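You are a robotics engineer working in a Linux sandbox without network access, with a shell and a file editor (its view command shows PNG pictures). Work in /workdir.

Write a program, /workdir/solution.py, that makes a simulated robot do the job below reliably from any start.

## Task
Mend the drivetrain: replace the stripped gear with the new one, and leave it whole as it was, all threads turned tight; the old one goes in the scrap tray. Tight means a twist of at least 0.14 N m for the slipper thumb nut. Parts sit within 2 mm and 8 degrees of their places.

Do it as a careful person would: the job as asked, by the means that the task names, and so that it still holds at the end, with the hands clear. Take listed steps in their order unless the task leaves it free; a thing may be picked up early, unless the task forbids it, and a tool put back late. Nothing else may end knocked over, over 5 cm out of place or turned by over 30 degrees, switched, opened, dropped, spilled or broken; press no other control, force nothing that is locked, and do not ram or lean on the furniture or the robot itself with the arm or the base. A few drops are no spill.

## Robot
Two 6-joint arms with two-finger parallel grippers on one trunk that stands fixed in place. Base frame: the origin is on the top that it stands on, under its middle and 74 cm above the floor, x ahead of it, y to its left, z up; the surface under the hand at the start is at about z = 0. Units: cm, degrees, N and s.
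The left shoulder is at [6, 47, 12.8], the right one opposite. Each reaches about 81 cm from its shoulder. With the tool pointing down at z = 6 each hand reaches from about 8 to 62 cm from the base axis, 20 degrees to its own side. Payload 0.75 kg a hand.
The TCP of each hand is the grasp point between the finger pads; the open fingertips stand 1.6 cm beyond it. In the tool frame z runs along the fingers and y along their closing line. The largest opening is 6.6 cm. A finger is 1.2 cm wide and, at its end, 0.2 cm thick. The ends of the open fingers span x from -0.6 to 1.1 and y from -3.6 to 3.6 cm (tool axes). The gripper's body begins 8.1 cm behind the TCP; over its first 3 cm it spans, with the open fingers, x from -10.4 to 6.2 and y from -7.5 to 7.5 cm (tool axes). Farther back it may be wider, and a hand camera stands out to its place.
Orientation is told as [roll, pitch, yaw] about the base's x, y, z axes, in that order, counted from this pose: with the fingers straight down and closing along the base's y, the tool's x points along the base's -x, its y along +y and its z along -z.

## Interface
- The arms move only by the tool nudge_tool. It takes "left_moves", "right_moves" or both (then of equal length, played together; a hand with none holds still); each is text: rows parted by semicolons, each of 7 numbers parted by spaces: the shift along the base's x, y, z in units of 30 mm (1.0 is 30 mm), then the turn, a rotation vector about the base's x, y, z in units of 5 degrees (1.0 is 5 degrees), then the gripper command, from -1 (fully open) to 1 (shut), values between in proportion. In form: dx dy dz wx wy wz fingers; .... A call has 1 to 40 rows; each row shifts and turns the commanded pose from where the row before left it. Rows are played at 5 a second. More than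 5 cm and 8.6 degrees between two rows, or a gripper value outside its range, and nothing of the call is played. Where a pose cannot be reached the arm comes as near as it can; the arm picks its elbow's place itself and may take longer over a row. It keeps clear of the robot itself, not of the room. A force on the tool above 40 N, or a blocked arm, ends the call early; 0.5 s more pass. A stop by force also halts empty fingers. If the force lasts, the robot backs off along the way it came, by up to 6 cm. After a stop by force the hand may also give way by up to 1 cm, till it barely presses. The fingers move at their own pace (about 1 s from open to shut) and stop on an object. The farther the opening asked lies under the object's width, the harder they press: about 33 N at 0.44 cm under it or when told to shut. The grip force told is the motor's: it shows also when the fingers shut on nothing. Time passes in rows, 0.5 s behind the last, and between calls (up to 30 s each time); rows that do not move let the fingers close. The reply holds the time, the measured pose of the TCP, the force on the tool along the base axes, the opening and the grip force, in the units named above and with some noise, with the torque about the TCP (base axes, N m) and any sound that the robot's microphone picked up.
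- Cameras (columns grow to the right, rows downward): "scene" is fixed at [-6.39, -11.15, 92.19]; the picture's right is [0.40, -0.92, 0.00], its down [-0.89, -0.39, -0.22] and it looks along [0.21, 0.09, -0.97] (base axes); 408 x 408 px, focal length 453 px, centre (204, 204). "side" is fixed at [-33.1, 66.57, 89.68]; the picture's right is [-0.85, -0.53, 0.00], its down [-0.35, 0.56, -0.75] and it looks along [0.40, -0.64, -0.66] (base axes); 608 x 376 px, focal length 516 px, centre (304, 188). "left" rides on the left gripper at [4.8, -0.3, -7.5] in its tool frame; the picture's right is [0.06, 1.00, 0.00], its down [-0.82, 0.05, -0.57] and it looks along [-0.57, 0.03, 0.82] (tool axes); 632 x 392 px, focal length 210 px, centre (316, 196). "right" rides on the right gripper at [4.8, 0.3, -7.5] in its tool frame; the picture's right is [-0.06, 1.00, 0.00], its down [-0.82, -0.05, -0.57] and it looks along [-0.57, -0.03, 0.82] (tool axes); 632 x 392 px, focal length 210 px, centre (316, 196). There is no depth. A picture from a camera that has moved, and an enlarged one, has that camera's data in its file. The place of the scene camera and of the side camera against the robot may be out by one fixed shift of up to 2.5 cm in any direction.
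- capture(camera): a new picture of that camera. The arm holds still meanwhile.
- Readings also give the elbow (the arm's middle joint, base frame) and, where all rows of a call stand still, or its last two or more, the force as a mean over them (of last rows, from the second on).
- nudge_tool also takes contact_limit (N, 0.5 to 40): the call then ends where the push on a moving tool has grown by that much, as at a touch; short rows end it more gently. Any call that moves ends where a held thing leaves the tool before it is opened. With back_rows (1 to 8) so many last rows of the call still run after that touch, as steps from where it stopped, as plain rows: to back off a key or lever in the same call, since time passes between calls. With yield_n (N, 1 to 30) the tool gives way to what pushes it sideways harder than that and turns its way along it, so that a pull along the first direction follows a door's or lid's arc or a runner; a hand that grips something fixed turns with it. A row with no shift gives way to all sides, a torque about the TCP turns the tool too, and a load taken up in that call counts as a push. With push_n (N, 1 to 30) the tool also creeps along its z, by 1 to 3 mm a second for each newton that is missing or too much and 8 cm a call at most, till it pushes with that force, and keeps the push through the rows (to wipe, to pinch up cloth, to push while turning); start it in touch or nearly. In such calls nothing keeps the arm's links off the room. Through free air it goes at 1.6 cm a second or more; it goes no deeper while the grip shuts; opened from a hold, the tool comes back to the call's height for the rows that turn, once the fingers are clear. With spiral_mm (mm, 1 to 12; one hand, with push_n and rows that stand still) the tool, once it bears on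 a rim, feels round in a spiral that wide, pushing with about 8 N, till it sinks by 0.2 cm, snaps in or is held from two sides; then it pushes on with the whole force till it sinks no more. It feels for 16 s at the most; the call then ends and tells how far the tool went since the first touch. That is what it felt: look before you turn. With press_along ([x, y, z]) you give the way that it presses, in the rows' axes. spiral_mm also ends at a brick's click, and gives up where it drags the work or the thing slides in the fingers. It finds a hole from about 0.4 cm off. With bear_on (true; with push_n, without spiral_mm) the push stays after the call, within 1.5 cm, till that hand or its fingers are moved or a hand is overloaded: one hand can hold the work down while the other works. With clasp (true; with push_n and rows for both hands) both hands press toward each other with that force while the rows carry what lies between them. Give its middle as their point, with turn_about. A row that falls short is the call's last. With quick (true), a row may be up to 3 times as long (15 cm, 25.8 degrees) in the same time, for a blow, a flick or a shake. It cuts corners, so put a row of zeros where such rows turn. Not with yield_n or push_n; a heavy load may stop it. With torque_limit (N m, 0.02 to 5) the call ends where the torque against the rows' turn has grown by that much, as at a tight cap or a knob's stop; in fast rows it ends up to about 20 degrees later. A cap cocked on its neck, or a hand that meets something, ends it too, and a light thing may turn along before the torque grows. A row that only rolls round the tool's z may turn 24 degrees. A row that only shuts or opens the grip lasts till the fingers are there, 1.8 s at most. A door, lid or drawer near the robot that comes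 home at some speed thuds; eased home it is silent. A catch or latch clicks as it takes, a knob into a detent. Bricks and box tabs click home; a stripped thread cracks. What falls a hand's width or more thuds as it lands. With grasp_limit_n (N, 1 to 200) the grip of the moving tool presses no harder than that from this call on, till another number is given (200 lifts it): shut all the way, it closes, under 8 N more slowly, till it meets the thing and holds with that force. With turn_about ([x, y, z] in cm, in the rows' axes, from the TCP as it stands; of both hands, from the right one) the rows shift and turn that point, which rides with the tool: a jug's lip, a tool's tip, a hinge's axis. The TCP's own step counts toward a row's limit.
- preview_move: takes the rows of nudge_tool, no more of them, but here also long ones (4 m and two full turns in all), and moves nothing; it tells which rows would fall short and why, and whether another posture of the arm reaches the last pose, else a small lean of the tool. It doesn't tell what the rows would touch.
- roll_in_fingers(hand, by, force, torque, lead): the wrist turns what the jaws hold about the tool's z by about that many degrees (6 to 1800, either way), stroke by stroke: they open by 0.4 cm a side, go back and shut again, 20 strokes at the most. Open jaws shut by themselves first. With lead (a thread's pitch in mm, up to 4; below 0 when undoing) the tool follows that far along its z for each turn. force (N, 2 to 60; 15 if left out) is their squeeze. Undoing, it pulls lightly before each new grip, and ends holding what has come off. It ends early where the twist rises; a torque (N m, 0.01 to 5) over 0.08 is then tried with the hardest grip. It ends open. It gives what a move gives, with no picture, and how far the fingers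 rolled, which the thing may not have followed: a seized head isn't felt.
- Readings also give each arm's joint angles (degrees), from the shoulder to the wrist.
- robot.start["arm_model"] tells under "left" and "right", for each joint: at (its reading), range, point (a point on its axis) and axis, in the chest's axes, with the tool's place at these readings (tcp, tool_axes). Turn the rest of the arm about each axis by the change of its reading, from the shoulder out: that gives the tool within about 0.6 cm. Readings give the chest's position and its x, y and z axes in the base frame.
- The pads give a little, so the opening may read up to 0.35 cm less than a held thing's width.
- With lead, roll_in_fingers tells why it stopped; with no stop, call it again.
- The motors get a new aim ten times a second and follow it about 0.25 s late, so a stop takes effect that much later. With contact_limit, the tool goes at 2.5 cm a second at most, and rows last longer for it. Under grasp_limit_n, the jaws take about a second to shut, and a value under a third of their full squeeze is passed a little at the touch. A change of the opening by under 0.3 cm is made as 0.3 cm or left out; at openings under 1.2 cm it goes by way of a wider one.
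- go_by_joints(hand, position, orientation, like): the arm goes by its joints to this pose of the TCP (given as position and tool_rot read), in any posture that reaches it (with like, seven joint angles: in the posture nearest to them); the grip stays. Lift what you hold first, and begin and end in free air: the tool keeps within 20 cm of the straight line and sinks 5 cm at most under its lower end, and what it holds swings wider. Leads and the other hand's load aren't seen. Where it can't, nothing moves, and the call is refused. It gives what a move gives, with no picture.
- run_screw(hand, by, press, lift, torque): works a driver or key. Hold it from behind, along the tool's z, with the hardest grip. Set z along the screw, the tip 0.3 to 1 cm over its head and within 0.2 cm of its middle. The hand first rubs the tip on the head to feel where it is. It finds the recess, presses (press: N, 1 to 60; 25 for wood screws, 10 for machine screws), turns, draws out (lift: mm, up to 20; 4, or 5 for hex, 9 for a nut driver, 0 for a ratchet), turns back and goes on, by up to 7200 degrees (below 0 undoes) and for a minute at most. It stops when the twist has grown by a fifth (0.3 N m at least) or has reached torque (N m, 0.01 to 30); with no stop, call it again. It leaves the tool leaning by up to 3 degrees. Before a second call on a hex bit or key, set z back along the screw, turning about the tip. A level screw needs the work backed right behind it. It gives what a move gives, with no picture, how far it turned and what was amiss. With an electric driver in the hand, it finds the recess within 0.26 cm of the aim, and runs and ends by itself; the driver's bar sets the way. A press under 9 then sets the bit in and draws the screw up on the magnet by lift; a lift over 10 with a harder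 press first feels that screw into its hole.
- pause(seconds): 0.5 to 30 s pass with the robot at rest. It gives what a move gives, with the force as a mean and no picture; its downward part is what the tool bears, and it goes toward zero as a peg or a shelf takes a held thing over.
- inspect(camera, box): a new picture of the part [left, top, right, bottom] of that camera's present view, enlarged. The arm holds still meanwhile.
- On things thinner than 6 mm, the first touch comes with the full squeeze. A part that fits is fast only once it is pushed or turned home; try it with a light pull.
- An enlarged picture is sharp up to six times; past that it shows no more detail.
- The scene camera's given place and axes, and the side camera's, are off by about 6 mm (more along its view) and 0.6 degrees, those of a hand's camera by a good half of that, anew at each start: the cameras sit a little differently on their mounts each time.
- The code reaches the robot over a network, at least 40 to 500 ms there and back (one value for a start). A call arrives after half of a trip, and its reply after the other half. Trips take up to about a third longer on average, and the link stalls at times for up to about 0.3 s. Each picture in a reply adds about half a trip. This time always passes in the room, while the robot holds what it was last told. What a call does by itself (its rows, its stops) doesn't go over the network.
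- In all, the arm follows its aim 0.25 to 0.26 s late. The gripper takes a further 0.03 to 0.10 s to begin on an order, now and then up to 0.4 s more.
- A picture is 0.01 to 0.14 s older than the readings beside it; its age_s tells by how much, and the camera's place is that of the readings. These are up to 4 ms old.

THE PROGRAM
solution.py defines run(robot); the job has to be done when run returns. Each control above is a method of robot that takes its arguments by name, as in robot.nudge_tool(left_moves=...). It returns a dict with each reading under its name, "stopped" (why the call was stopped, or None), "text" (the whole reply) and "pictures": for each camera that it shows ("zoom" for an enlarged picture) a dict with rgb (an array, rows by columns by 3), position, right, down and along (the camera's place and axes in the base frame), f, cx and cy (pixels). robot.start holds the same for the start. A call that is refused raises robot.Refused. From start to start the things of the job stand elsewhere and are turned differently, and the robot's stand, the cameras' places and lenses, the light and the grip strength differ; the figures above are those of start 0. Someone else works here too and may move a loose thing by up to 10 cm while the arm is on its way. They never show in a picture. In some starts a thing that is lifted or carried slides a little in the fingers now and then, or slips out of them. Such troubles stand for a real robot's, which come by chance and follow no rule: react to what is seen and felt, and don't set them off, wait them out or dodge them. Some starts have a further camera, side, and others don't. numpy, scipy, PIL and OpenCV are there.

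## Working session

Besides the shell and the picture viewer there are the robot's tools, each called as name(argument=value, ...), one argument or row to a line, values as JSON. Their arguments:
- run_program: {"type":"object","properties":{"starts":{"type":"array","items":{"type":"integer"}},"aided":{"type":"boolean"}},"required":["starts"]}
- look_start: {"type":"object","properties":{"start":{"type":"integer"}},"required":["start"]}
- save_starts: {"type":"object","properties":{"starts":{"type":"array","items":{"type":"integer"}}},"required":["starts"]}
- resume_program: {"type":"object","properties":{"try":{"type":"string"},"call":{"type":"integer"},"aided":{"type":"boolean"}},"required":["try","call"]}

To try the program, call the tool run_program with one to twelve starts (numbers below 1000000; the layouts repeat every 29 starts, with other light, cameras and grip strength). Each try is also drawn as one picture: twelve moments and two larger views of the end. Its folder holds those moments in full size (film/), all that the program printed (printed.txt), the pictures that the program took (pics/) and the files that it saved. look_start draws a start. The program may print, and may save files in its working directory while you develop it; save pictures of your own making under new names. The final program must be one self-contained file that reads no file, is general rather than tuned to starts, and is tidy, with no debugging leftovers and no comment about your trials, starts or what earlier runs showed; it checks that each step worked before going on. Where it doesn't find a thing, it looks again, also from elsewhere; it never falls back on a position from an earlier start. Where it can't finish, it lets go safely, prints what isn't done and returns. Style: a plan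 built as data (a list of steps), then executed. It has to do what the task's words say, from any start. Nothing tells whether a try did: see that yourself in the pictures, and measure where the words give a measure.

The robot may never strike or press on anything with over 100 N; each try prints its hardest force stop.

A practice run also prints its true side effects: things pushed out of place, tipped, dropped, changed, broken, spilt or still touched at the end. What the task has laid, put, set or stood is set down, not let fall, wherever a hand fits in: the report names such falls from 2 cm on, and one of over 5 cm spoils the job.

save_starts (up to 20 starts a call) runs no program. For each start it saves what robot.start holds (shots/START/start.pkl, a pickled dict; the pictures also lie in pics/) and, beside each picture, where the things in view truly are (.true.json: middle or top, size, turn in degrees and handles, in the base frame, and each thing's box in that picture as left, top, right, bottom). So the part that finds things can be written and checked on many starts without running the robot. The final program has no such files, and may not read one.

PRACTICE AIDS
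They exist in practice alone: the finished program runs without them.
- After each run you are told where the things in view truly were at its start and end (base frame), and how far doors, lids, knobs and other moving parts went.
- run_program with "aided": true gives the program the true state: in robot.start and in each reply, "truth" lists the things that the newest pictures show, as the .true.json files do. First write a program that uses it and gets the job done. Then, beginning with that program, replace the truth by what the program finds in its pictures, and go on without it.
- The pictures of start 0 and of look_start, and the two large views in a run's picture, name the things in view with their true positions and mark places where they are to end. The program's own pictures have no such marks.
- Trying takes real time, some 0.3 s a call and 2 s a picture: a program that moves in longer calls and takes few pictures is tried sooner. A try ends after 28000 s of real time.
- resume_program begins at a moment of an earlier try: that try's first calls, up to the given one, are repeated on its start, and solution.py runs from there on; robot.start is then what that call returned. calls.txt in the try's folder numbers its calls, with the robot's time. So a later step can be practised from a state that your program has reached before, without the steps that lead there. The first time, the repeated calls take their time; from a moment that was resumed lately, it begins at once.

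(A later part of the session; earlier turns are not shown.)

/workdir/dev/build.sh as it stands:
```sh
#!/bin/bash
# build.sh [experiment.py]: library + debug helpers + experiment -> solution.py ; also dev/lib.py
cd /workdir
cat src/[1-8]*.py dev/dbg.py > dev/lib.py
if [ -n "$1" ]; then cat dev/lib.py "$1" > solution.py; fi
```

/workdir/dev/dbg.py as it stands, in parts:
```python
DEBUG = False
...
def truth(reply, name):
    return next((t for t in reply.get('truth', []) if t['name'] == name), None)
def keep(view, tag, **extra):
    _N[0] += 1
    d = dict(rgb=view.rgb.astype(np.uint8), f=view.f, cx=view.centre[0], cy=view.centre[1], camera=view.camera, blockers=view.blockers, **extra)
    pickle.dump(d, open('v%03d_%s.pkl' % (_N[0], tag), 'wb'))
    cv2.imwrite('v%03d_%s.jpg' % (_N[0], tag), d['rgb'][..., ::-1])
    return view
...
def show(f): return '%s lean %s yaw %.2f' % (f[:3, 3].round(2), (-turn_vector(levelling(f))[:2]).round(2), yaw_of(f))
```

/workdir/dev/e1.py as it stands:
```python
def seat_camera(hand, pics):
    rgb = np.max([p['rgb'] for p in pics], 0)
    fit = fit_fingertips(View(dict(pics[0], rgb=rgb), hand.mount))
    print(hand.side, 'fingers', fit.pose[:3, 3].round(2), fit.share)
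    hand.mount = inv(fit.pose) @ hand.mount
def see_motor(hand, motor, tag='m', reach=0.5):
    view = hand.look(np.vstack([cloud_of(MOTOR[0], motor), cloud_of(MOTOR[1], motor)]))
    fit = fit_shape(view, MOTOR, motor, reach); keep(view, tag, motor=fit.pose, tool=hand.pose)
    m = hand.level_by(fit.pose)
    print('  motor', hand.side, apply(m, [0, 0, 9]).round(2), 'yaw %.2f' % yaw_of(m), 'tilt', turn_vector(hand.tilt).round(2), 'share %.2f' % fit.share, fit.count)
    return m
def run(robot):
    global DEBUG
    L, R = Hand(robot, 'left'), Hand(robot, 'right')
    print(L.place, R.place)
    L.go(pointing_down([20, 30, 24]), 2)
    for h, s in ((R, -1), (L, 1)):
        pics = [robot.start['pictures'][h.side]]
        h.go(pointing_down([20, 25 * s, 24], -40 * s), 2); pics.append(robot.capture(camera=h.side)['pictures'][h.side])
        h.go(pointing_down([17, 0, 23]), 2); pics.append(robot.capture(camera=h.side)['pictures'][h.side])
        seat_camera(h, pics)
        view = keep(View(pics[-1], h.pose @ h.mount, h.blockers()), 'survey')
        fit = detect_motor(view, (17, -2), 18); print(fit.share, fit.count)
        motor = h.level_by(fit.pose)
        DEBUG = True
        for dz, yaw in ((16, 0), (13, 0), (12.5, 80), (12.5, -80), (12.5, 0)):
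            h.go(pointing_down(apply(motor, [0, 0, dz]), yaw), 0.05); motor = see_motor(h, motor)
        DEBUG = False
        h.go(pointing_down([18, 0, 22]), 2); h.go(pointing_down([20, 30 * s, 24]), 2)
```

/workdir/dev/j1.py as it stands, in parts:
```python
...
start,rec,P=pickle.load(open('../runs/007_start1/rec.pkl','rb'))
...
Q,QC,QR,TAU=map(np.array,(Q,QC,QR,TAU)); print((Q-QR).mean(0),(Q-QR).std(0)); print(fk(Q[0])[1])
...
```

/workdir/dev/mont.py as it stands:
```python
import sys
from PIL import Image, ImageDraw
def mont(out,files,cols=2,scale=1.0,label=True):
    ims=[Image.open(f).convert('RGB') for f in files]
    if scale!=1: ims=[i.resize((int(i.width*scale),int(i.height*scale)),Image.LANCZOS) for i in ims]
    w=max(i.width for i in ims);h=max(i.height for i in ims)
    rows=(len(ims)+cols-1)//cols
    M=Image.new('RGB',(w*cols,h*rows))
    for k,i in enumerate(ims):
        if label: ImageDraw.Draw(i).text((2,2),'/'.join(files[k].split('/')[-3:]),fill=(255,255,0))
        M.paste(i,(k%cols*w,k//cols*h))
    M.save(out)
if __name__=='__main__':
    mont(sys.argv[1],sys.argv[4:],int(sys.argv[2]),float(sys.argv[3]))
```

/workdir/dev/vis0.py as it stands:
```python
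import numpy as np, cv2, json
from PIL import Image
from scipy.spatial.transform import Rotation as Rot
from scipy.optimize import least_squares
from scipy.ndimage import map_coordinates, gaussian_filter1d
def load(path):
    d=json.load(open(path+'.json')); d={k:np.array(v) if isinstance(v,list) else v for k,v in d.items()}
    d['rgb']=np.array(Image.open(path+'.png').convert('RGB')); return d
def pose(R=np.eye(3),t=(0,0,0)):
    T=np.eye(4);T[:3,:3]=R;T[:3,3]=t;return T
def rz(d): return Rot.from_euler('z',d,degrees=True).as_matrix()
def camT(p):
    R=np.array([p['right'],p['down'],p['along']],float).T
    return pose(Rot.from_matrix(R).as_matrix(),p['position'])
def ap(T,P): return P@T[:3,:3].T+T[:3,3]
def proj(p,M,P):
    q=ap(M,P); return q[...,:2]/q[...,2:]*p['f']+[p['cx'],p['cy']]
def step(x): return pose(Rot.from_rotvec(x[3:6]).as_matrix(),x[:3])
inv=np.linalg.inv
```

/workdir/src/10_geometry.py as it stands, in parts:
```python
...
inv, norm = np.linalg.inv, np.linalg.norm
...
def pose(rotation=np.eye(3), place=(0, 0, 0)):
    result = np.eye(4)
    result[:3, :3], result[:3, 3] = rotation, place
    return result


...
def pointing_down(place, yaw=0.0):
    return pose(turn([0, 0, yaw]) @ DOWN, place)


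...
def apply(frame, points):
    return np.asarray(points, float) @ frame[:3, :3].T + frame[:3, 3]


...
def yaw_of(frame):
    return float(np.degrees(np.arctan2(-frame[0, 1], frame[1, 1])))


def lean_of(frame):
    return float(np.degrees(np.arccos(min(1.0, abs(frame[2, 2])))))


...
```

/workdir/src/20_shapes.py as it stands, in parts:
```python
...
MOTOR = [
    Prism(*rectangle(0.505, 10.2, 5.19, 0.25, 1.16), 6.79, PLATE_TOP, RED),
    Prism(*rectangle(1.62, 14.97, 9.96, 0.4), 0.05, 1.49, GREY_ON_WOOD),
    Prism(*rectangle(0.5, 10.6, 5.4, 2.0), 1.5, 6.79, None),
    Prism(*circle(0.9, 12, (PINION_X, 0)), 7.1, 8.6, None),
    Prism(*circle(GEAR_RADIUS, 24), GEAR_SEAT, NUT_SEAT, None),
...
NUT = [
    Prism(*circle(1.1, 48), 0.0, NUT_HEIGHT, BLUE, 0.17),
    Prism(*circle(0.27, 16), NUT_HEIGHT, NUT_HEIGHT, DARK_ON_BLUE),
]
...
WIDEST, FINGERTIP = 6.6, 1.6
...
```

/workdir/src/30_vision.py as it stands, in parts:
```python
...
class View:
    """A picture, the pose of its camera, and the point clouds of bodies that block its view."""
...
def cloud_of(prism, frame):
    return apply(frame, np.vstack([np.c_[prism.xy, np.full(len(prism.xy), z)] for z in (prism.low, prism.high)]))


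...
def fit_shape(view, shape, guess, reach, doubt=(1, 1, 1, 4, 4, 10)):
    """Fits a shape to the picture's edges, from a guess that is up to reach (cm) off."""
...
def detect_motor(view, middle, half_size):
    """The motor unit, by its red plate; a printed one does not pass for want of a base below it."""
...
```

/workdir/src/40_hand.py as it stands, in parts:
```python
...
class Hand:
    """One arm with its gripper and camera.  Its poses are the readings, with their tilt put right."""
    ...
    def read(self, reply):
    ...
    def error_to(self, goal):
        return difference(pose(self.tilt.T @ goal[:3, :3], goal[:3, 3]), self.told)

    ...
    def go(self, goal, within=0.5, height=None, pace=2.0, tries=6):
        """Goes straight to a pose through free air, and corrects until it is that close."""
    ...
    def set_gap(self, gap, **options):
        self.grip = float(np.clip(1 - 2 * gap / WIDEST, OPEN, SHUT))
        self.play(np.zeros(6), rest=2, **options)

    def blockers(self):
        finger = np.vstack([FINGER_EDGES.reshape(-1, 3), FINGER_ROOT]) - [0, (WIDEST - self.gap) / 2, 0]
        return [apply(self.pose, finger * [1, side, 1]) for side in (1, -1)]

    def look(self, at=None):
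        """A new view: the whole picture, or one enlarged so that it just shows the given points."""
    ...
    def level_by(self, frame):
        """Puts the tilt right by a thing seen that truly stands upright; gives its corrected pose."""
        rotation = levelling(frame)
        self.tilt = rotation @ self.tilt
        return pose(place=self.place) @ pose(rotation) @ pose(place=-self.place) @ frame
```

```bash
cd /workdir/dev; cat >> j1.py <<'E'
for i in list(range(84,100))+list(range(160,180))+[200,201,202]:
    r=rec[i]['r']; print(i,rec[i]['tag'],r['time_s'],(np.array(r['right_position'])-rec[i]['cp']).round(2),r['right_tool_rot'],QR[i],r.get('right_mean force'))
E
python3 j1.py | tail -39
```

```text
84 tan 132.3 [-0.26 -0.07  0.06] [-0.2, -0.4, -0.1] [74.1 24.2 69.  -0.4 86.9 74.1] [-3.55, -10.81, -3.01]
85 tan 133.8 [-0.22 -0.08  0.04] [-0.2, -0.4, -0.1] [73.9 24.3 69.  -0.4 86.9 74. ] [-2.47, -8.27, -1.52]
86 tan 135.2 [-0.3  -0.05  0.04] [-0.2, -0.4, -0.1] [73.9 24.3 69.  -0.4 86.9 74. ] [-2.61, -7.1, -1.7]
87 tan 136.7 [-0.27 -0.07  0.02] [-0.2, -0.4, -0.1] [73.7 24.3 68.9 -0.4 86.9 73.8] [-2.6, -7.73, -2.05]
88 tan 138.1 [-0.25 -0.05  0.03] [-0.3, -0.3, -0.1] [73.6 24.3 68.9 -0.4 86.9 73.7] [-1.13, -1.69, 0.52]
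89 tan 139.6 [-0.25 -0.07  0.02] [-0.3, -0.3, -0.1] [73.4 24.3 68.9 -0.4 86.9 73.5] [-0.42, 0.07, 1.13]
90 tan 141.0 [-0.15 -0.11  0.01] [-0.3, -0.3, -0.1] [73.4 24.3 69.  -0.4 86.9 73.5] [0.6, 1.83, 1.96]
91 tan 142.5 [-0.05 -0.14 -0.01] [-0.3, -0.3, -0.1] [73.4 24.3 69.  -0.4 86.9 73.5] [0.48, 1.85, 2.02]
92 tan 144.0 [ 0.05 -0.16 -0.02] [-0.3, -0.3, -0.2] [73.4 24.3 69.  -0.4 86.9 73.6] [-0.28, -2.39, 0.57]
93 tan 145.5 [ 0.08 -0.17 -0.03] [-0.3, -0.3, -0.2] [73.5 24.4 69.  -0.4 86.9 73.7] [-1.72, -6.75, -1.64]
94 tan 146.9 [ 0.11 -0.15 -0.01] [-0.3, -0.3, -0.2] [73.6 24.4 68.9 -0.4 86.9 73.8] [-2.28, -9.45, -2.9]
95 tan 148.4 [ 0.12 -0.16 -0.02] [-0.3, -0.3, -0.2] [73.7 24.4 68.9 -0.4 86.9 73.9] [-0.14, -2.78, -0.5]
96 tan 149.8 [ 0.09 -0.12 -0.03] [-0.3, -0.3, -0.2] [73.9 24.4 68.9 -0.4 86.9 74. ] [0.04, -1.37, 0.09]
97 tan 151.3 [ 0.13 -0.15 -0.03] [-0.3, -0.3, -0.2] [73.9 24.4 68.9 -0.4 87.  74.1] [-2.18, -8.52, -2.77]
98 tan 152.8 [ 0.14 -0.15 -0.01] [-0.3, -0.3, -0.2] [74.  24.4 68.8 -0.4 87.  74.2] [-2.03, -9.42, -3.08]
99 tan 154.2 [ 0.19 -0.15 -0.01] [-0.3, -0.3, -0.2] [74.1 24.4 68.8 -0.4 87.  74.3] [-1.35, -6.15, -0.9]
160 roll 243.7 [-0.21 -0.05 -0.18] [-0.5, -0.4, 0.6] [74.7 24.6 68.9 -0.4 86.9 74.1] [0.77, 4.9, 1.62]
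161 roll 245.2 [-0.21 -0.06 -0.18] [-0.5, -0.3, 0.6] [74.6 24.6 68.9 -0.4 86.9 74.1] [0.84, 3.94, 0.79]
162 roll 246.7 [-0.19 -0.03 -0.18] [-0.4, -0.4, 0.9] [74.6 24.6 69.  -0.5 86.8 73.7] [1.21, 4.67, 1.66]
163 roll 248.1 [-0.19 -0.06 -0.17] [-0.5, -0.4, 1.3] [74.6 24.6 69.  -0.5 86.9 73.3] [-1.05, -2.6, -2.37]
164 roll 249.6 [-0.2  -0.11 -0.16] [-0.7, -0.3, 1.8] [74.6 24.6 68.9 -0.5 87.1 72.8] [-1.81, -5.22, -2.25]
165 roll 251.1 [-0.18 -0.08 -0.16] [-0.6, -0.4, 2.2] [74.6 24.6 68.9 -0.5 87.  72.4] [1.16, 4.26, 1.67]
166 roll 252.6 [-0.16 -0.   -0.22] [-0.3, -0.5, 2.6] [74.6 24.5 69.  -0.5 86.6 72. ] [1.91, 7.58, 2.96]
167 roll 254.0 [-0.16 -0.02 -0.22] [-0.4, -0.5, 3.1] [74.6 24.5 69.  -0.5 86.7 71.5] [-0.29, 0.63, -1.17]
168 roll 255.5 [-0.15 -0.04 -0.22] [-0.4, -0.4, 3.7] [74.6 24.5 69.  -0.5 86.7 70.9] [-0.18, 0.16, -1.44]
169 roll 257.0 [-0.15 -0.05 -0.22] [-0.4, -0.4, 3.7] [74.6 24.5 69.  -0.5 86.7 70.9] [0.39, 1.72, 0.68]
170 roll 258.5 [-0.15 -0.04 -0.21] [-0.4, -0.4, 3.7] [74.6 24.5 69.  -0.5 86.7 70.9] [-1.52, -5.22, -2.22]
171 roll 260.1 [-0.14 -0.05 -0.2 ] [-0.5, -0.4, 3.5] [74.6 24.5 69.  -0.5 86.8 71.1] [-2.47, -7.55, -2.84]
172 roll 261.6 [-0.14 -0.05 -0.2 ] [-0.4, -0.4, 3.0] [74.6 24.5 69.  -0.5 86.8 71.6] [-0.65, -0.56, -0.28]
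173 roll 263.0 [-0.14 -0.05 -0.2 ] [-0.5, -0.4, 2.7] [74.6 24.5 69.  -0.5 86.8 71.8] [0.28, 0.02, -0.08]
174 roll 264.5 [-0.14 -0.06 -0.19] [-0.5, -0.4, 2.3] [74.6 24.6 68.9 -0.5 86.9 72.3] [-2.41, -7.59, -2.97]
175 roll 266.0 [-0.13 -0.06 -0.17] [-0.5, -0.4, 2.1] [74.6 24.6 68.9 -0.5 86.9 72.5] [-2.42, -7.71, -3.04]
176 roll 267.4 [-0.13 -0.06 -0.16] [-0.5, -0.4, 1.4] [74.6 24.6 68.9 -0.5 86.9 73.2] [-2.42, -7.64, -3.34]
177 roll 268.9 [-0.12 -0.06 -0.16] [-0.5, -0.4, 1.1] [74.6 24.6 68.8 -0.5 86.9 73.4] [-0.56, -1.55, -0.82]
178 roll 270.3 [-0.12 -0.06 -0.15] [-0.5, -0.4, 0.6] [74.6 24.6 68.8 -0.5 87.  73.9] [-1.26, -4.36, -2.06]
179 roll 271.8 [-0.12 -0.06 -0.15] [-0.5, -0.4, 0.4] [74.5 24.6 68.8 -0.5 87.  74.2] [-0.56, -0.19, -0.16]
200 pause 303.7 [-0.08 -0.09 -0.16] [-0.5, -0.4, -0.2] [74.5 24.6 68.8 -0.5 87.  74.7] [-0.12, 0.18, -0.14]
201 pause 307.2 [-0.08 -0.1  -0.17] [-0.6, -0.4, -0.2] [74.5 24.6 68.8 -0.5 87.  74.7] [-0.23, 0.15, -0.02]
202 pause 310.6 [-0.07 -0.11 -0.17] [-0.6, -0.4, -0.2] [74.5 24.6 68.8 -0.5 87.1 74.7] [-0.22, 0.02, -0.06]
```

```bash
cd /workdir; python3 - <<'E'
s=open('dev/e1.py').read()
open('dev/common.py','w').write(s[:s.index('def run(')]+'''
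def tell(r, h):
    print('  >>', r['stopped'], '|', ' / '.join(l for l in r['text'].split('\\n') if not l.startswith(('left' if h.side == 'right' else 'right', 'chest', h.side + '_elbow'))).replace(h.side + '_', ''))
    for n in ('motor unit', 'slipper thumb nut', 'stripped gear', 'new gear'):
        t = truth(r, n)
        if t: print('     ', n, t['centre'], t['yaw'], t['tilt'], end=';')
    print()
def prepare(robot, h, s):
    pics = [robot.start['pictures'][h.side]]
    h.go(pointing_down([20, 25 * s, 24], -40 * s), 2); pics.append(robot.capture(camera=h.side)['pictures'][h.side])
    h.go(pointing_down([17, 0, 23]), 2); pics.append(robot.capture(camera=h.side)['pictures'][h.side])
    seat_camera(h, pics)
    fit = detect_motor(keep(View(pics[-1], h.pose @ h.mount, h.blockers()), 'survey'), (17, -2), 18)
    return h.level_by(fit.pose)
''')
E
cat dev/common.py - > dev/e.py <<'E'
def run(robot):
    global DEBUG
    L, R = Hand(robot, 'left'), Hand(robot, 'right')
    L.go(pointing_down([20, 30, 24]), 2)
    h = R
    motor = prepare(robot, h, -1)
    h.go(pointing_down(apply(motor, [0, 0, 13])), 0.2); motor = see_motor(h, motor)
    h.set_gap(3.6)
    h.go(pointing_down(apply(motor, [0, 0, 10.5])), 0.1); print(h.error_to(pointing_down(apply(motor, [0, 0, 10.5]))))
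    motor = see_motor(h, motor)
    for i in range(3):
        r = h.read(robot.roll_in_fingers(hand='right', by=-720, force=20, lead=-0.8)); tell(r, h)
        keep(h.look(cloud_of(MOTOR[0], motor)), 'roll', tool=h.pose)
        c = robot.inspect(camera='side', box=[230, 170, 300, 240]); tell(c, h)
        if h.gap < 2.4: break
E
dev/build.sh dev/e.py
```

```text
(no output)
```

run_program(
  starts=[0],
  aided=true,
)

```text
start 0: the program ran to its end; ended at 63 s after 19 calls; force stops 0; side effects: sp nut is still touched; picture: runs/009_start0/film.png
truly, at the start (base frame, cm): motor unit middle [19.8, -2.2, 4.5], turned -69.0 degrees; new gear middle [18.2, 19.0, 1.9], turned -96.0 degrees; slipper thumb nut middle [19.3, -0.7, 9.2], turned -69.0 degrees; stripped gear middle [19.3, -0.7, 8.0], turned -69.0 degrees; scrap top [16.3, -24.1, 0.4], turned -67.0 degrees; leaflet middle [43.0, 0.1, 13.3], turned -78.0 degrees; spares board middle [15.7, 19.2, 1.0], turned -96.0 degrees; scrap tray middle [16.3, -24.1, 1.4], turned -67.0 degrees; orange phase lead middle [40.4, -45.9, 1.0]; orange bullet plug middle [49.6, -43.7, 1.3], turned -90.0 degrees; second lead board middle [42.8, -45.9, 0.4], turned -90.0 degrees; orange bullet plug middle [49.6, -48.1, 1.3], turned -90.0 degrees; blue phase lead middle [40.4, 41.7, 1.0]; blue bullet plug middle [49.5, 39.5, 1.3], turned -90.0 degrees; blue bullet plug middle [49.5, 43.9, 1.3], turned -90.0 degrees; first lead board middle [42.8, 46.2, 0.4], turned -90.0 degrees
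truly, at the end (base frame, cm): motor unit middle [19.8, -2.2, 4.5], turned -69.0 degrees; new gear middle [18.2, 19.0, 1.9], turned -96.0 degrees; slipper thumb nut middle [19.3, -0.7, 9.2], turned 151.0 degrees; stripped gear middle [19.3, -0.7, 8.0], turned -72.0 degrees; scrap top [16.3, -24.1, 0.4], turned -67.0 degrees; spares board middle [15.7, 19.2, 1.0], turned -96.0 degrees; leaflet middle [43.0, 0.1, 13.3], turned -78.0 degrees; scrap tray middle [16.3, -24.1, 1.4], turned -67.0 degrees; blue phase lead middle [40.4, 41.7, 1.0]; first lead board middle [42.8, 46.2, 0.4], turned -90.0 degrees; yellow phase lead middle [40.3, 50.7, 1.0]; blue bullet plug middle [49.5, 39.5, 1.3], turned -90.0 degrees; blue bullet plug middle [49.5, 43.9, 1.3], turned -90.0 degrees
right fingers [ 0.1   0.29 -0.57] 1.0
  motor right [18.52 -0.32  9.16] yaw -69.17 tilt [-2.3 -2.3  0. ] share 0.99 177
[ 0.055 -0.177 -0.169 -0.396 -0.5    0.06 ]
  motor right [18.54 -0.31  9.19] yaw -69.30 tilt [-2.3  -2.19  0.01] share 1.00 146
  >> the arm has no room for the strokes | time_s: 62.9 / position: [18.46, -0.39, 10.38] / tool_rot: [-2.7, 1.7, -111.5] / ft_force: [-1.4, -8.7, -0.2] / moment: [0.3, 0.07, -0.01] / finger_gap: 2.08 / grasp_force: 20.1 / joint angles: [74.0, 25.7, 0.0, 77.6, 2.6, 74.7, -175.2] / fingers rolled: -223.0 / strokes: 5 / stopped: the arm has no room for the strokes
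      motor unit [19.8, -2.2, 4.5] -69.0 0;      slipper thumb nut [19.3, -0.7, 9.2] 151.0 0;      stripped gear [19.3, -0.7, 8.0] -72.0 0;      new gear [18.2, 19.0, 1.9] -96.0 0;
  >> None | 5.37 times; it has an f, cx and cy of its own
      motor unit [19.8, -2.2, 4.5] -69.0 0;      slipper thumb nut [19.3, -0.7, 9.2] 151.0 0;      stripped gear [19.3, -0.7, 8.0] -72.0 0;      new gear [18.2, 19.0, 1.9] -96.0 0;
```

```bash
cd /workdir; d=$(ls -d runs/* | tail -1); head -c 1500 $d/printed.txt; tail -12 $d/calls.txt; python3 dev/mont.py dev/m.png 3 1 $(ls $d/pics/*zoom.png | tail -6)
```

```text
right fingers [ 0.1   0.29 -0.57] 1.0
  motor right [18.52 -0.32  9.16] yaw -69.17 tilt [-2.3 -2.3  0. ] share 0.99 177
[ 0.055 -0.177 -0.169 -0.396 -0.5    0.06 ]
  motor right [18.54 -0.31  9.19] yaw -69.30 tilt [-2.3  -2.19  0.01] share 1.00 146
  >> the arm has no room for the strokes | time_s: 62.9 / position: [18.46, -0.39, 10.38] / tool_rot: [-2.7, 1.7, -111.5] / ft_force: [-1.4, -8.7, -0.2] / moment: [0.3, 0.07, -0.01] / finger_gap: 2.08 / grasp_force: 20.1 / joint angles: [74.0, 25.7, 0.0, 77.6, 2.6, 74.7, -175.2] / fingers rolled: -223.0 / strokes: 5 / stopped: the arm has no room for the strokes
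      motor unit [19.8, -2.2, 4.5] -69.0 0;      slipper thumb nut [19.3, -0.7, 9.2] 151.0 0;      stripped gear [19.3, -0.7, 8.0] -72.0 0;      new gear [18.2, 19.0, 1.9] -96.0 0;
  >> None | 5.37 times; it has an f, cx and cy of its own
      motor unit [19.8, -2.2, 4.5] -69.0 0;      slipper thumb nut [19.3, -0.7, 9.2] 151.0 0;      stripped gear [19.3, -0.7, 8.0] -72.0 0;      new gear [18.2, 19.0, 1.9] -96.0 0;
8 13.1 s inspect
9 14.9 s nudge_tool
10 16.2 s nudge_tool
11 17.2 s nudge_tool
12 18.4 s nudge_tool
13 19.4 s nudge_tool
14 20.4 s nudge_tool
15 21.5 s nudge_tool
16 21.7 s inspect
17 62.9 s roll_in_fingers
18 63.0 s inspect
19 63.2 s inspect
```

View /workdir/dev/m.png

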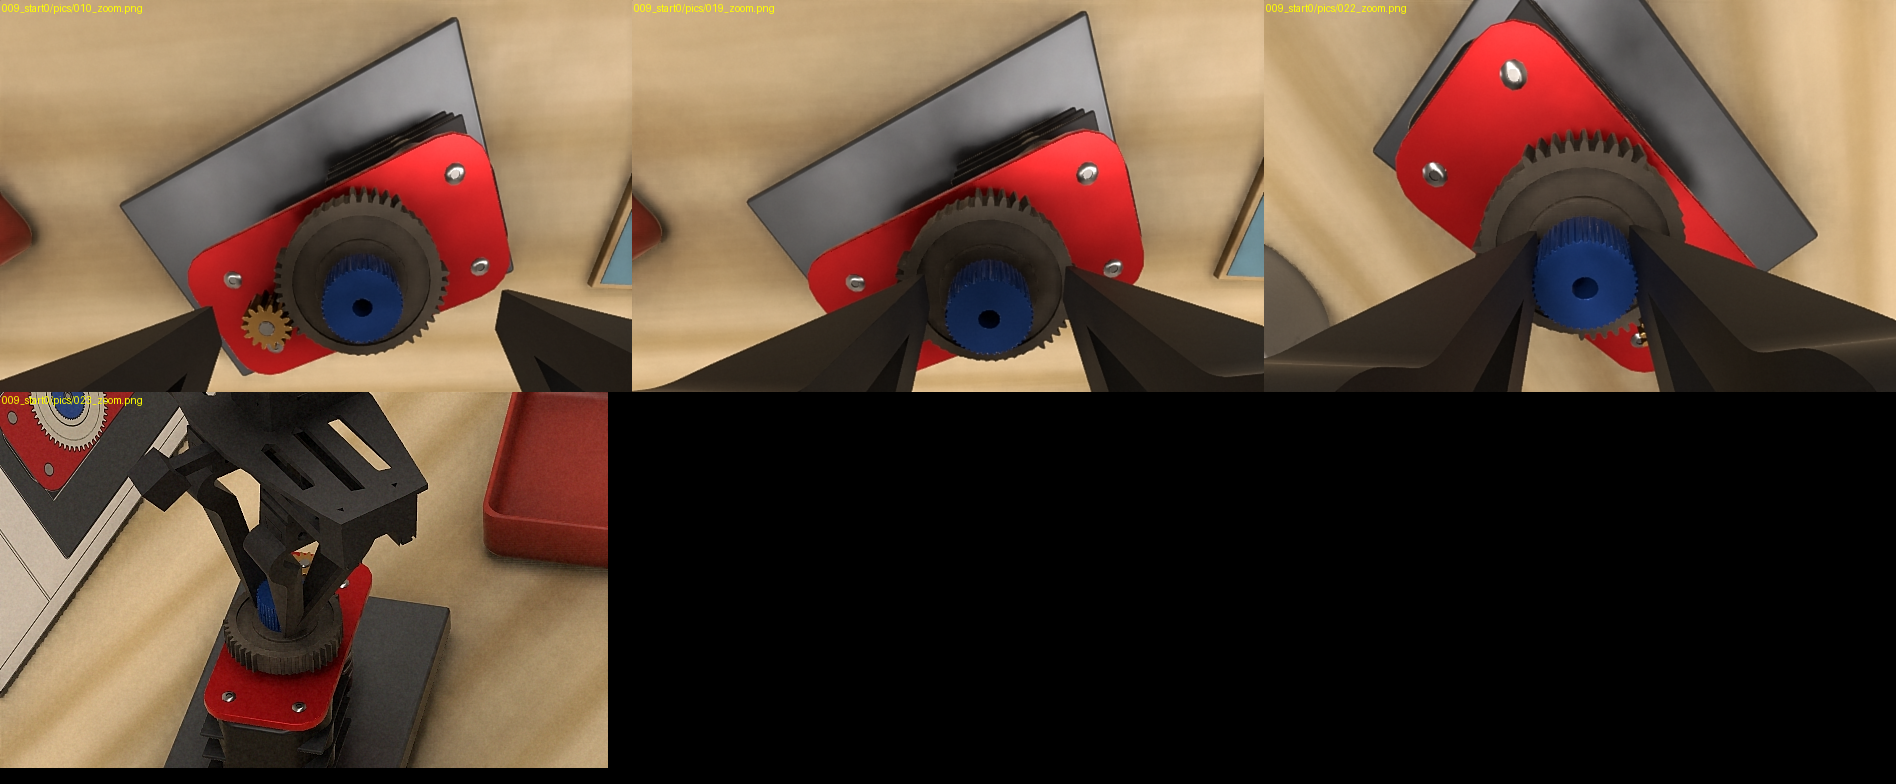

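View /workdir/runs/009_start0/film.png

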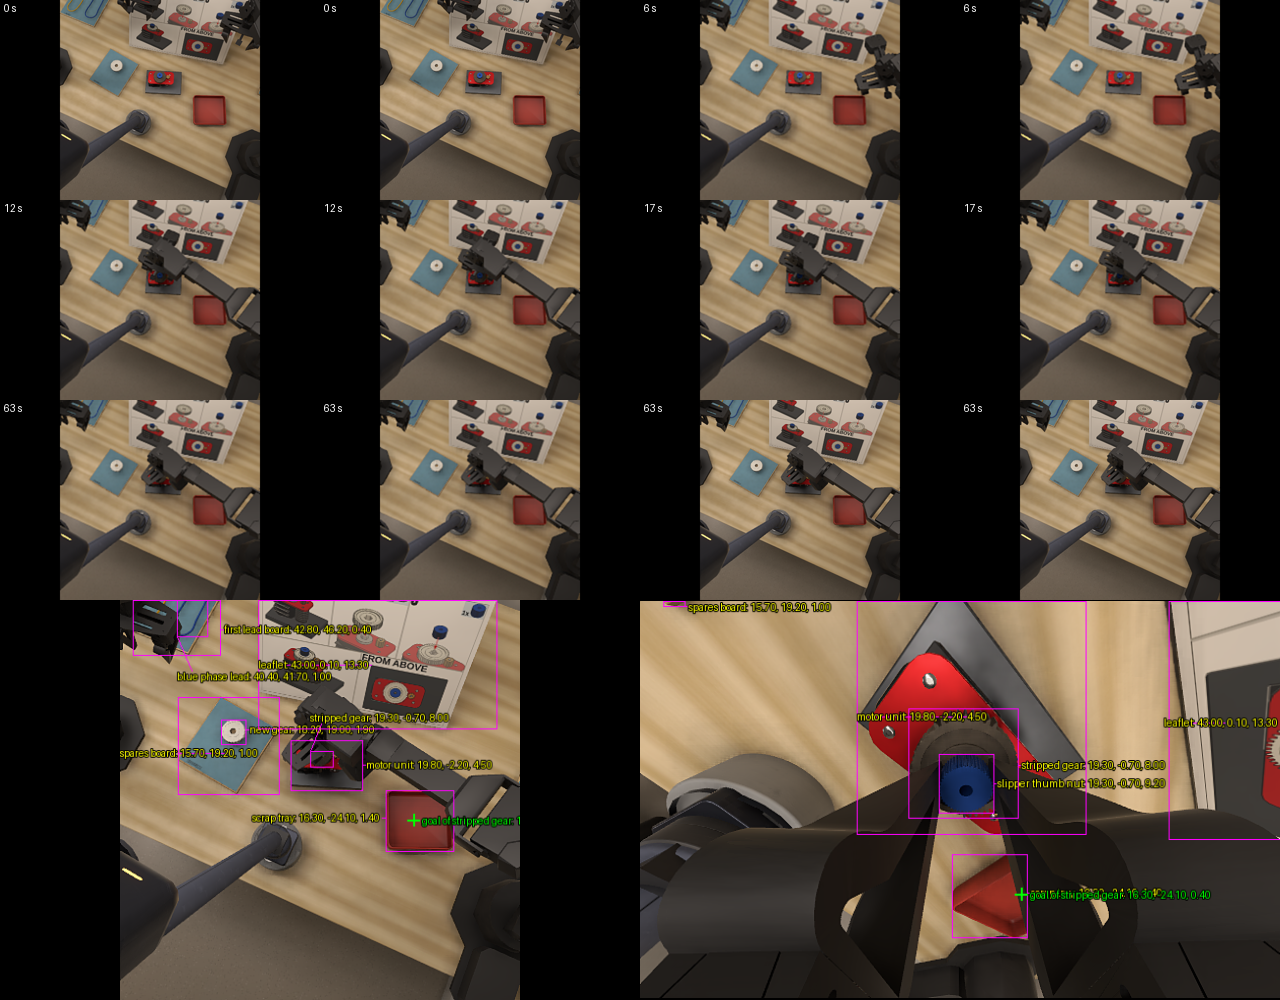

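```bash
cd /workdir; cat >> dev/common.py <<'E'
def roll(h, angle, step=20, **options):
    axis = h.told[:3, 2] * np.sign(h.told[2, 2])
    n = int(np.ceil(abs(angle) / step))
    rows = [np.r_[0, 0, 0, axis * angle / n / 5]] * n + [np.zeros(6)] * 2
    h.read(h.robot.nudge_tool(**{h.side + '_moves': '; '.join(' '.join('%.4f' % v for v in (*row, h.grip)) for row in rows)}, **options))
def brief(h, tag='', names=('slipper thumb nut',)):
    r = h.reply; s = ''
    for n in names:
        t = truth(r, n)
        if t: s += ' %s %s %s t%s' % (n[:5], t['centre'], t['yaw'], t['tilt'])
    print(tag, 't%.0f' % r['time_s'], r['stopped'] or '', h.place, 'yaw %.1f' % yaw_of(h.pose), 'lean %.1f' % lean_of(h.pose), 'F', h.force.round(0), 'Mz', r[h.side + '_moment'][2], 'gap', h.gap, r[h.side + '_grasp_force'], s, r.get('sound', ''))
def resume(robot):
    import pickle as pk
    st = pk.load(open('/workdir/shots/%d/start.pkl' % START, 'rb')); now = robot.pause(seconds=0.5); robot.start = st
    L, R = Hand(robot, 'left'), Hand(robot, 'right'); L.read(now); R.read(now)
    for h in (L, R): h.grip = float(np.clip(1 - 2 * h.gap / WIDEST, -1, 1))
    return L, R
E
cat dev/common.py - > dev/e.py <<'E'
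def run(robot):
    global DEBUG
    L, R = Hand(robot, 'left'), Hand(robot, 'right')
    L.go(pointing_down([20, 30, 24]), 2)
    h = R
    motor = prepare(robot, h, -1)
    h.go(pointing_down(apply(motor, [0, 0, 13]), -90), 0.2); motor = see_motor(h, motor)
    h.set_gap(3.2)
    z = 10.5
    for i in range(12):
        h.go(pointing_down(apply(motor, [0, 0, z]), -90), 0.12, 0.15); brief(h, 'at')
        h.set_gap(0, grasp_limit_n=20); brief(h, ' shut')
        if i == 0:
            for k in range(6): roll(h, 5); brief(h, '  r')
            roll(h, 150)
        else: roll(h, 180)
        brief(h, ' rolled')
        v = h.look(cloud_of(MOTOR[0], motor)); m = fit_shape(v, MOTOR, motor, 0.3).pose
        n = fit_shape(View(dict(rgb=v.rgb, f=v.f, cx=v.centre[0], cy=v.centre[1]), v.camera, v.blockers), NUT, m @ pose(place=(0, 0, z - 2.0)), 0.3, (1, 1, 1, .1, .1, .1))
        keep(v, 'roll', tool=h.pose, motor=m); print('   nut', show(inv(m) @ n.pose), n.share)
        t = truth(h.reply, 'slipper thumb nut')
        z = t['centre'][2] + 1.3
        h.set_gap(3.2); brief(h, ' open')
        t = truth(h.reply, 'slipper thumb nut')
        if t['tilt'] > 3: break
        roll(h, -180)
E
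dev/build.sh dev/e.py
```

```text
(no output)
```

run_program(
  starts=[0],
  aided=true,
)

```text
start 0: the program ran to its end; ended at 187 s after 123 calls; force stops 0; side effects: none; picture: runs/010_start0/film.png
truly, at the start (base frame, cm): motor unit middle [19.8, -2.2, 4.5], turned -69.0 degrees; new gear middle [18.2, 19.0, 1.9], turned -96.0 degrees; slipper thumb nut middle [19.3, -0.7, 9.2], turned -69.0 degrees; stripped gear middle [19.3, -0.7, 8.0], turned -69.0 degrees; scrap top [16.3, -24.1, 0.4], turned -67.0 degrees; leaflet middle [43.0, 0.1, 13.3], turned -78.0 degrees; spares board middle [15.7, 19.2, 1.0], turned -96.0 degrees; scrap tray middle [16.3, -24.1, 1.4], turned -67.0 degrees; orange phase lead middle [40.4, -45.9, 1.0]; orange bullet plug middle [49.6, -43.7, 1.3], turned -90.0 degrees; second lead board middle [42.8, -45.9, 0.4], turned -90.0 degrees; orange bullet plug middle [49.6, -48.1, 1.3], turned -90.0 degrees; blue phase lead middle [40.4, 41.7, 1.0]; blue bullet plug middle [49.5, 39.5, 1.3], turned -90.0 degrees; blue bullet plug middle [49.5, 43.9, 1.3], turned -90.0 degrees; first lead board middle [42.8, 46.2, 0.4], turned -90.0 degrees
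truly, at the end (base frame, cm): motor unit middle [19.5, -2.4, 4.5], turned -66.0 degrees; new gear middle [18.2, 19.0, 1.9], turned -96.0 degrees; slipper thumb nut middle [18.8, -1.0, 9.6], turned 110.0 degrees; stripped gear middle [18.8, -1.0, 8.0], turned -73.0 degrees; scrap top [16.3, -24.1, 0.4], turned -67.0 degrees; spares board middle [15.7, 19.2, 1.0], turned -96.0 degrees; leaflet middle [43.0, 0.1, 13.3], turned -78.0 degrees; scrap tray middle [16.3, -24.1, 1.4], turned -67.0 degrees; blue phase lead middle [40.4, 41.7, 1.0]; first lead board middle [42.8, 46.2, 0.4], turned -90.0 degrees; yellow phase lead middle [40.3, 50.7, 1.0]; blue bullet plug middle [49.5, 39.5, 1.3], turned -90.0 degrees; blue bullet plug middle [49.5, 43.9, 1.3], turned -90.0 degrees
, -1.0, 9.5] 139.0 t0 
   nut [-0.16  0.06  8.57] lean [-0.    0.01] yaw 0.00 0.9056603773584906
 open t128  [18.27 -0.69 11.22] yaw 90.3 lean 4.2 F [-3. -9. -4.] Mz -0.04 gap 3.17 0.0  slipp [18.8, -1.0, 9.5] 139.0 t0 
at t137  [18.46 -0.31 10.93] yaw -90.3 lean 0.6 F [ -4. -13.  -3.] Mz 0.0 gap 3.17 0.1  slipp [18.8, -1.0, 9.5] 139.0 t0 
 shut t139  [18.08 -0.16 10.95] yaw -90.0 lean 0.7 F [-3. -7.  0.] Mz 0.04 gap 2.01 19.6  slipp [18.8, -1.0, 9.5] 138.0 t0 
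 rolled t142  [18.08 -0.9  10.99] yaw 89.1 lean 4.4 F [ -8. -29.   2.] Mz -0.03 gap 2.01 18.4  slipp [18.8, -1.0, 9.5] -43.0 t0 
   nut [-0.17  0.07  8.59] lean [0.   0.01] yaw 0.00 0.9411764705882353
 open t143  [18.28 -0.31 10.97] yaw 89.6 lean 3.0 F [ -5. -17.  -1.] Mz -0.02 gap 3.2 0.1  slipp [18.8, -1.0, 9.5] -47.0 t0 
at t150  [18.56 -0.22 10.93] yaw -89.6 lean 0.5 F [ 4. 16.  1.] Mz 0.0 gap 3.2 0.2  slipp [18.8, -1.0, 9.5] -47.0 t0 
 shut t152  [18.04 -0.19 10.79] yaw -89.0 lean 0.5 F [ 1.  9. -0.] Mz -0.05 gap 2.01 19.1  slipp [18.8, -1.0, 9.5] -47.0 t0 
 rolled t155  [18.1  -0.96 10.87] yaw 90.2 lean 4.2 F [ -6. -17.  -1.] Mz -0.02 gap 1.98 18.1  slipp [18.8, -1.0, 9.6] 130.0 t0 
   nut [-0.17  0.07  8.64] lean [0.   0.01] yaw -0.00 0.94
 open t156  [18.25 -0.65 11.15] yaw 90.4 lean 3.3 F [ -3. -10.  -3.] Mz 0.02 gap 3.17 0.1  slipp [18.8, -1.0, 9.6] 130.0 t0 
at t162  [18.55 -0.31 10.93] yaw -89.7 lean 0.3 F [ 5. 17.  0.] Mz -0.05 gap 3.17 0.1  slipp [18.8, -1.0, 9.6] 128.0 t0 
 shut t164  [18.   -0.19 10.93] yaw -88.8 lean 0.3 F [ 4. 18.  1.] Mz -0.01 gap 2.01 17.0  slipp [18.8, -1.0, 9.6] 124.0 t0 
 rolled t166  [18.09 -0.91 10.98] yaw 90.5 lean 4.5 F [ -7. -20.  -4.] Mz -0.06 gap 1.95 18.7  slipp [18.8, -1.0, 9.6] -62.0 t0 
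   nut [-0.18  0.07  8.65] lean [0.   0.01] yaw -0.00 0.8775510204081632
 open t168  [18.28 -0.62 11.31] yaw 90.7 lean 3.7 F [ -3. -10.  -4.] Mz -0.03 gap 3.17 0.1  slipp [18.8, -1.0, 9.6] -62.0 t0 
at t177  [18.52 -0.45 11.04] yaw -90.2 lean 0.6 F [ -5. -15.  -2.] Mz -0.01 gap 3.17 0.0  slipp [18.8, -1.0, 9.6] -66.0 t0 
 shut t179  [18.06 -0.32 11.03] yaw -89.7 lean 0.7 F [ -4. -12.  -1.] Mz 0.01 gap 1.95 17.7  slipp [18.8, -1.0, 9.6] -69.0 t0 
 rolled t182  [18.03 -0.7  10.99] yaw 90.0 lean 3.5 F [ -6. -20.  -0.] Mz -0.06 gap 1.98 18.0  slipp [18.8, -1.0, 9.6] 111.0 t0 
   nut [-0.17  0.07  8.7 ] lean [0.   0.01] yaw 0.00 0.9387755102040817
 open t184  [18.35 -0.52 11.04] yaw 90.0 lean 3.2 F [ -4. -14.  -1.] Mz -0.03 gap 3.17 0.0  slipp [18.8, -1.0, 9.6] 111.0 t0
```

```bash
cd /workdir; d=$(ls -d runs/* | tail -1); head -n -14 $d/printed.txt | cut -c1-170
```

```text
right fingers [ 0.1   0.29 -0.57] 1.0
  motor right [18.51 -0.31  9.16] yaw -69.13 tilt [-2.57 -2.11  0.01] share 1.00 212
at t20  [18.43 -0.29 10.56] yaw -89.7 lean 0.1 F [ -4. -14.  -3.] Mz 0.05 gap 3.2 0.1  slipp [19.3, -0.7, 9.2] -69.0 t0 
 shut t22  [18.53 -0.24 10.59] yaw -89.8 lean 0.1 F [ -3. -13.  -1.] Mz 0.01 gap 1.95 19.9  slipp [19.3, -0.7, 9.2] -69.0 t0 
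  r t24  [18.53 -0.23 10.59] yaw -85.8 lean 0.0 F [ 0. -0.  6.] Mz -0.13 gap 1.95 20.0  slipp [19.3, -0.7, 9.2] -65.0 t0 
  r t25  [18.53 -0.23 10.59] yaw -80.7 lean 0.1 F [ -3. -13.   0.] Mz -0.14 gap 1.95 19.2  slipp [19.3, -0.7, 9.2] -60.0 t0 
  r t26  [18.53 -0.23 10.6 ] yaw -75.7 lean 0.3 F [ -2. -10.   0.] Mz -0.09 gap 1.95 19.4  slipp [19.3, -0.7, 9.2] -55.0 t0 
  r t27  [18.53 -0.23 10.6 ] yaw -70.4 lean 0.4 F [-1. -4.  3.] Mz -0.07 gap 1.95 19.8  slipp [19.3, -0.7, 9.2] -50.0 t0 
  r t28  [18.52 -0.23 10.6 ] yaw -65.4 lean 0.4 F [ -3. -10.   1.] Mz -0.09 gap 1.95 19.2  slipp [19.3, -0.7, 9.2] -45.0 t0 
  r t30  [18.52 -0.23 10.6 ] yaw -60.2 lean 0.5 F [-2. -9.  2.] Mz -0.04 gap 1.95 20.3  slipp [19.3, -0.7, 9.2] -40.0 t0 
 rolled t32  [18.54 -0.29 10.59] yaw 89.6 lean 2.9 F [ -3. -14.   1.] Mz -0.1 gap 1.98 19.7  slipp [19.3, -0.7, 9.2] 110.0 t0 
   nut [-0.17  0.05  8.31] lean [0.   0.01] yaw -0.00 1.0
 open t34  [18.33 -0.21 10.53] yaw 89.9 lean 2.9 F [ -2. -10.  -0.] Mz 0.01 gap 3.17 0.0  slipp [19.3, -0.7, 9.2] 110.0 t0 
at t39  [18.45 -0.29 10.67] yaw -90.0 lean 1.0 F [ 5. 18.  1.] Mz 0.0 gap 3.17 0.2  slipp [19.3, -0.7, 9.2] 110.0 t0 
 shut t41  [18.57 -0.37 10.69] yaw -90.1 lean 0.9 F [ 3. 12.  0.] Mz 0.01 gap 1.98 16.7  slipp [19.3, -0.7, 9.2] 110.0 t0 
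 rolled t44  [18.05 -0.5  10.75] yaw 89.9 lean 3.3 F [ -5. -14.  -5.] Mz -0.11 gap 1.98 16.7  slipp [18.8, -1.0, 9.3] -69.0 t0 
   nut [-0.15  0.06  8.37] lean [0.   0.01] yaw -0.00 1.0
 open t46  [18.25 -0.47 11.15] yaw 89.9 lean 3.3 F [-3. -9. -4.] Mz -0.06 gap 3.17 0.2  slipp [18.8, -1.0, 9.3] -69.0 t0 
at t52  [18.49 -0.37 10.77] yaw -90.2 lean 0.6 F [ 6. 16. -2.] Mz 0.03 gap 3.17 0.1  slipp [18.8, -1.0, 9.3] -69.0 t0 
 shut t53  [18.05 -0.39 10.8 ] yaw -90.1 lean 0.6 F [ 4. 15. -0.] Mz 0.04 gap 1.95 18.0  slipp [18.8, -1.0, 9.3] -69.0 t0 
 rolled t56  [18.03 -0.74 10.85] yaw 89.4 lean 4.8 F [ -5. -14.  -4.] Mz -0.14 gap 1.98 17.4  slipp [18.8, -1.0, 9.3] 111.0 t0 
   nut [-0.15  0.06  8.4 ] lean [0.   0.01] yaw 0.00 1.0
 open t58  [18.08 -0.73 10.89] yaw 89.4 lean 4.7 F [-2. -6. -5.] Mz -0.09 gap 3.17 0.0  slipp [18.8, -1.0, 9.3] 111.0 t0 
at t64  [18.62 -0.34 10.75] yaw -90.0 lean 0.1 F [-1. -1. -6.] Mz 0.01 gap 3.17 0.2  slipp [18.8, -1.0, 9.3] 111.0 t0 
 shut t66  [18.12 -0.12 10.86] yaw -89.6 lean 0.7 F [-1.  3. -4.] Mz -0.03 gap 1.95 18.4  slipp [18.8, -1.0, 9.3] 107.0 t0 
 rolled t69  [18.47 -0.79 11.14] yaw 89.4 lean 5.6 F [ -8. -24.  -9.] Mz -0.09 gap 1.95 18.1  slipp [19.2, -0.8, 9.5] -74.0 t3 
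   nut [-0.18  0.08  8.4 ] lean [0.01 0.01] yaw 0.00 0.9795918367346939
 open t70  [18.63 -0.31 11.51] yaw 89.5 lean 4.5 F [ -4. -12.  -4.] Mz -0.01 gap 3.17 0.0  slipp [18.8, -1.0, 9.4] -77.0 t0 
at t80  [18.36 -0.5  10.3 ] yaw -90.1 lean 0.9 F [ 4. 18. 10.] Mz 0.01 gap 3.17 0.1  slipp [18.8, -1.0, 9.3] -93.0 t0 
 shut t82  [18.05 -0.69 10.29] yaw -90.2 lean 1.4 F [ 2. 13.  9.] Mz 0.02 gap 2.11 19.4  slipp [18.8, -1.0, 9.3] -92.0 t0 
 rolled t85  [18.07 -0.44 10.3 ] yaw 90.1 lean 0.6 F [ 2. 16.  9.] Mz -0.01 gap 2.11 18.8  slipp [18.8, -1.0, 9.4] 86.0 t0 
   nut [-0.19  0.08  8.46] lean [0.   0.01] yaw -0.00 0.94
 open t86  [17.59 -0.51 10.31] yaw 90.2 lean 0.9 F [ 0. 13. 10.] Mz 0.05 gap 3.17 0.1  slipp [18.8, -1.0, 9.4] 86.0 t0 
at t96  [18.61 -0.31 10.8 ] yaw -90.3 lean 0.5 F [-1. -1. -4.] Mz 0.03 gap 3.23 0.4  slipp [18.8, -1.0, 9.4] 79.0 t0 
 shut t97  [18.07 -0.18 10.8 ] yaw -89.9 lean 0.9 F [-2.  1. -1.] Mz -0.02 gap 1.98 17.7  slipp [18.8, -1.0, 9.4] 74.0 t0 
 rolled t100  [18.28 -0.76 10.98] yaw 89.2 lean 5.2 F [ -8. -21.  -1.] Mz -0.08 gap 1.98 18.3  slipp [19.0, -0.9, 9.5] -111.0 t1 
   nut [-0.17  0.07  8.5 ] lean [0.   0.01] yaw -0.00 0.94
 open t102  [18.71 -0.59 11.1 ] yaw 89.5 lean 4.5 F [ -5. -11.  -4.] Mz 0.0 gap 3.2 0.3  slipp [18.8, -1.0, 9.4] -111.0 t0 
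at t110  [18.5  -0.25 11.06] yaw -89.9 lean 0.2 F [ -4. -14.  -2.] Mz 0.05 gap 3.17 0.0  slipp [18.8, -1.0, 9.4] -156.0 t0 
 shut t112  [18.1  -0.04 11.05] yaw -89.2 lean 0.8 F [-3. -8.  0.] Mz 0.03 gap 1.95 19.0  slipp [18.8, -1.0, 9.4] -159.0 t0 
 rolled t115  [18.16 -0.64 10.94] yaw 90.2 lean 4.3 F [ -8. -28.   1.] Mz -0.06 gap 1.98 19.6  slipp [18.9, -1.0, 9.5] 20.0 t1 
   nut [-0.16  0.06  8.54] lean [-0.    0.01] yaw 0.00 0.9591836734693877
 open t116  [18.26 -0.04 10.95] yaw 90.4 lean 2.9 F [ -4. -13.  -1.] Mz -0.06 gap 3.17 0.0  slipp [18.8, -1.0, 9.5] 20.0 t0 
at t121  [18.56 -0.36 10.94] yaw -89.7 lean 0.1 F [ 5. 18.  2.] Mz 0.03 gap 3.17 0.1  slipp [18.8, -1.0, 9.4] -41.0 t0 
 shut t123  [18.09 -0.29 10.96] yaw -89.5 lean 0.4 F [ 2. 12. -1.] Mz 0.0 gap 2.08 17.6  slipp [18.8, -1.0, 9.4] -42.0 t0 
 rolled t126  [18.05 -0.79 11.05] yaw 89.8 lean 4.6 F [ -6. -19.  -5.] Mz -0.12 gap 2.05 18.9  slipp [18.8, -1.0, 9.5] 139.0 t0 
   nut [-0.16  0.06  8.57] lean [-0.    0.01] yaw 0.00 0.9056603773584906
 open t128  [18.27 -0.69 11.22] yaw 90.3 lean 4.2 F [-3. -9. -4.] Mz -0.04 gap 3.17 0.0  slipp [18.8, -1.0, 9.5] 139.0 t0 
at t137  [18.46 -0.31 10.93] yaw -90.3 lean 0.6 F [ -4. -13.  -3.] Mz 0.0 gap 3.17 0.1  slipp [18.8, -1.0, 9.5] 139.0 t0 
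 shut t139  [18.08 -0.16 10.95] yaw -90.0 lean 0.7 F [-3. -7.  0.] Mz 0.04 gap 2.01 19.6  slipp [18.8, -1.0, 9.5] 138.0 t0 
 rolled t142  [18.08 -0.9  10.99] yaw 89.1 lean 4.4 F [ -8. -29.   2.] Mz -0.03 gap 2.01 18.4  slipp [18.8, -1.0, 9.5] -43.0 t0 
   nut [-0.17  0.07  8.59] lean [0.   0.01] yaw 0.00 0.9411764705882353
 open t143  [18.28 -0.31 10.97] yaw 89.6 lean 3.0 F [ -5. -17.  -1.] Mz -0.02 gap 3.2 0.1  slipp [18.8, -1.0, 9.5] -47.0 t0 
at t150  [18.56 -0.22 10.93] yaw -89.6 lean 0.5 F [ 4. 16.  1.] Mz 0.0 gap 3.2 0.2  slipp [18.8, -1.0, 9.5] -47.0 t0 
```

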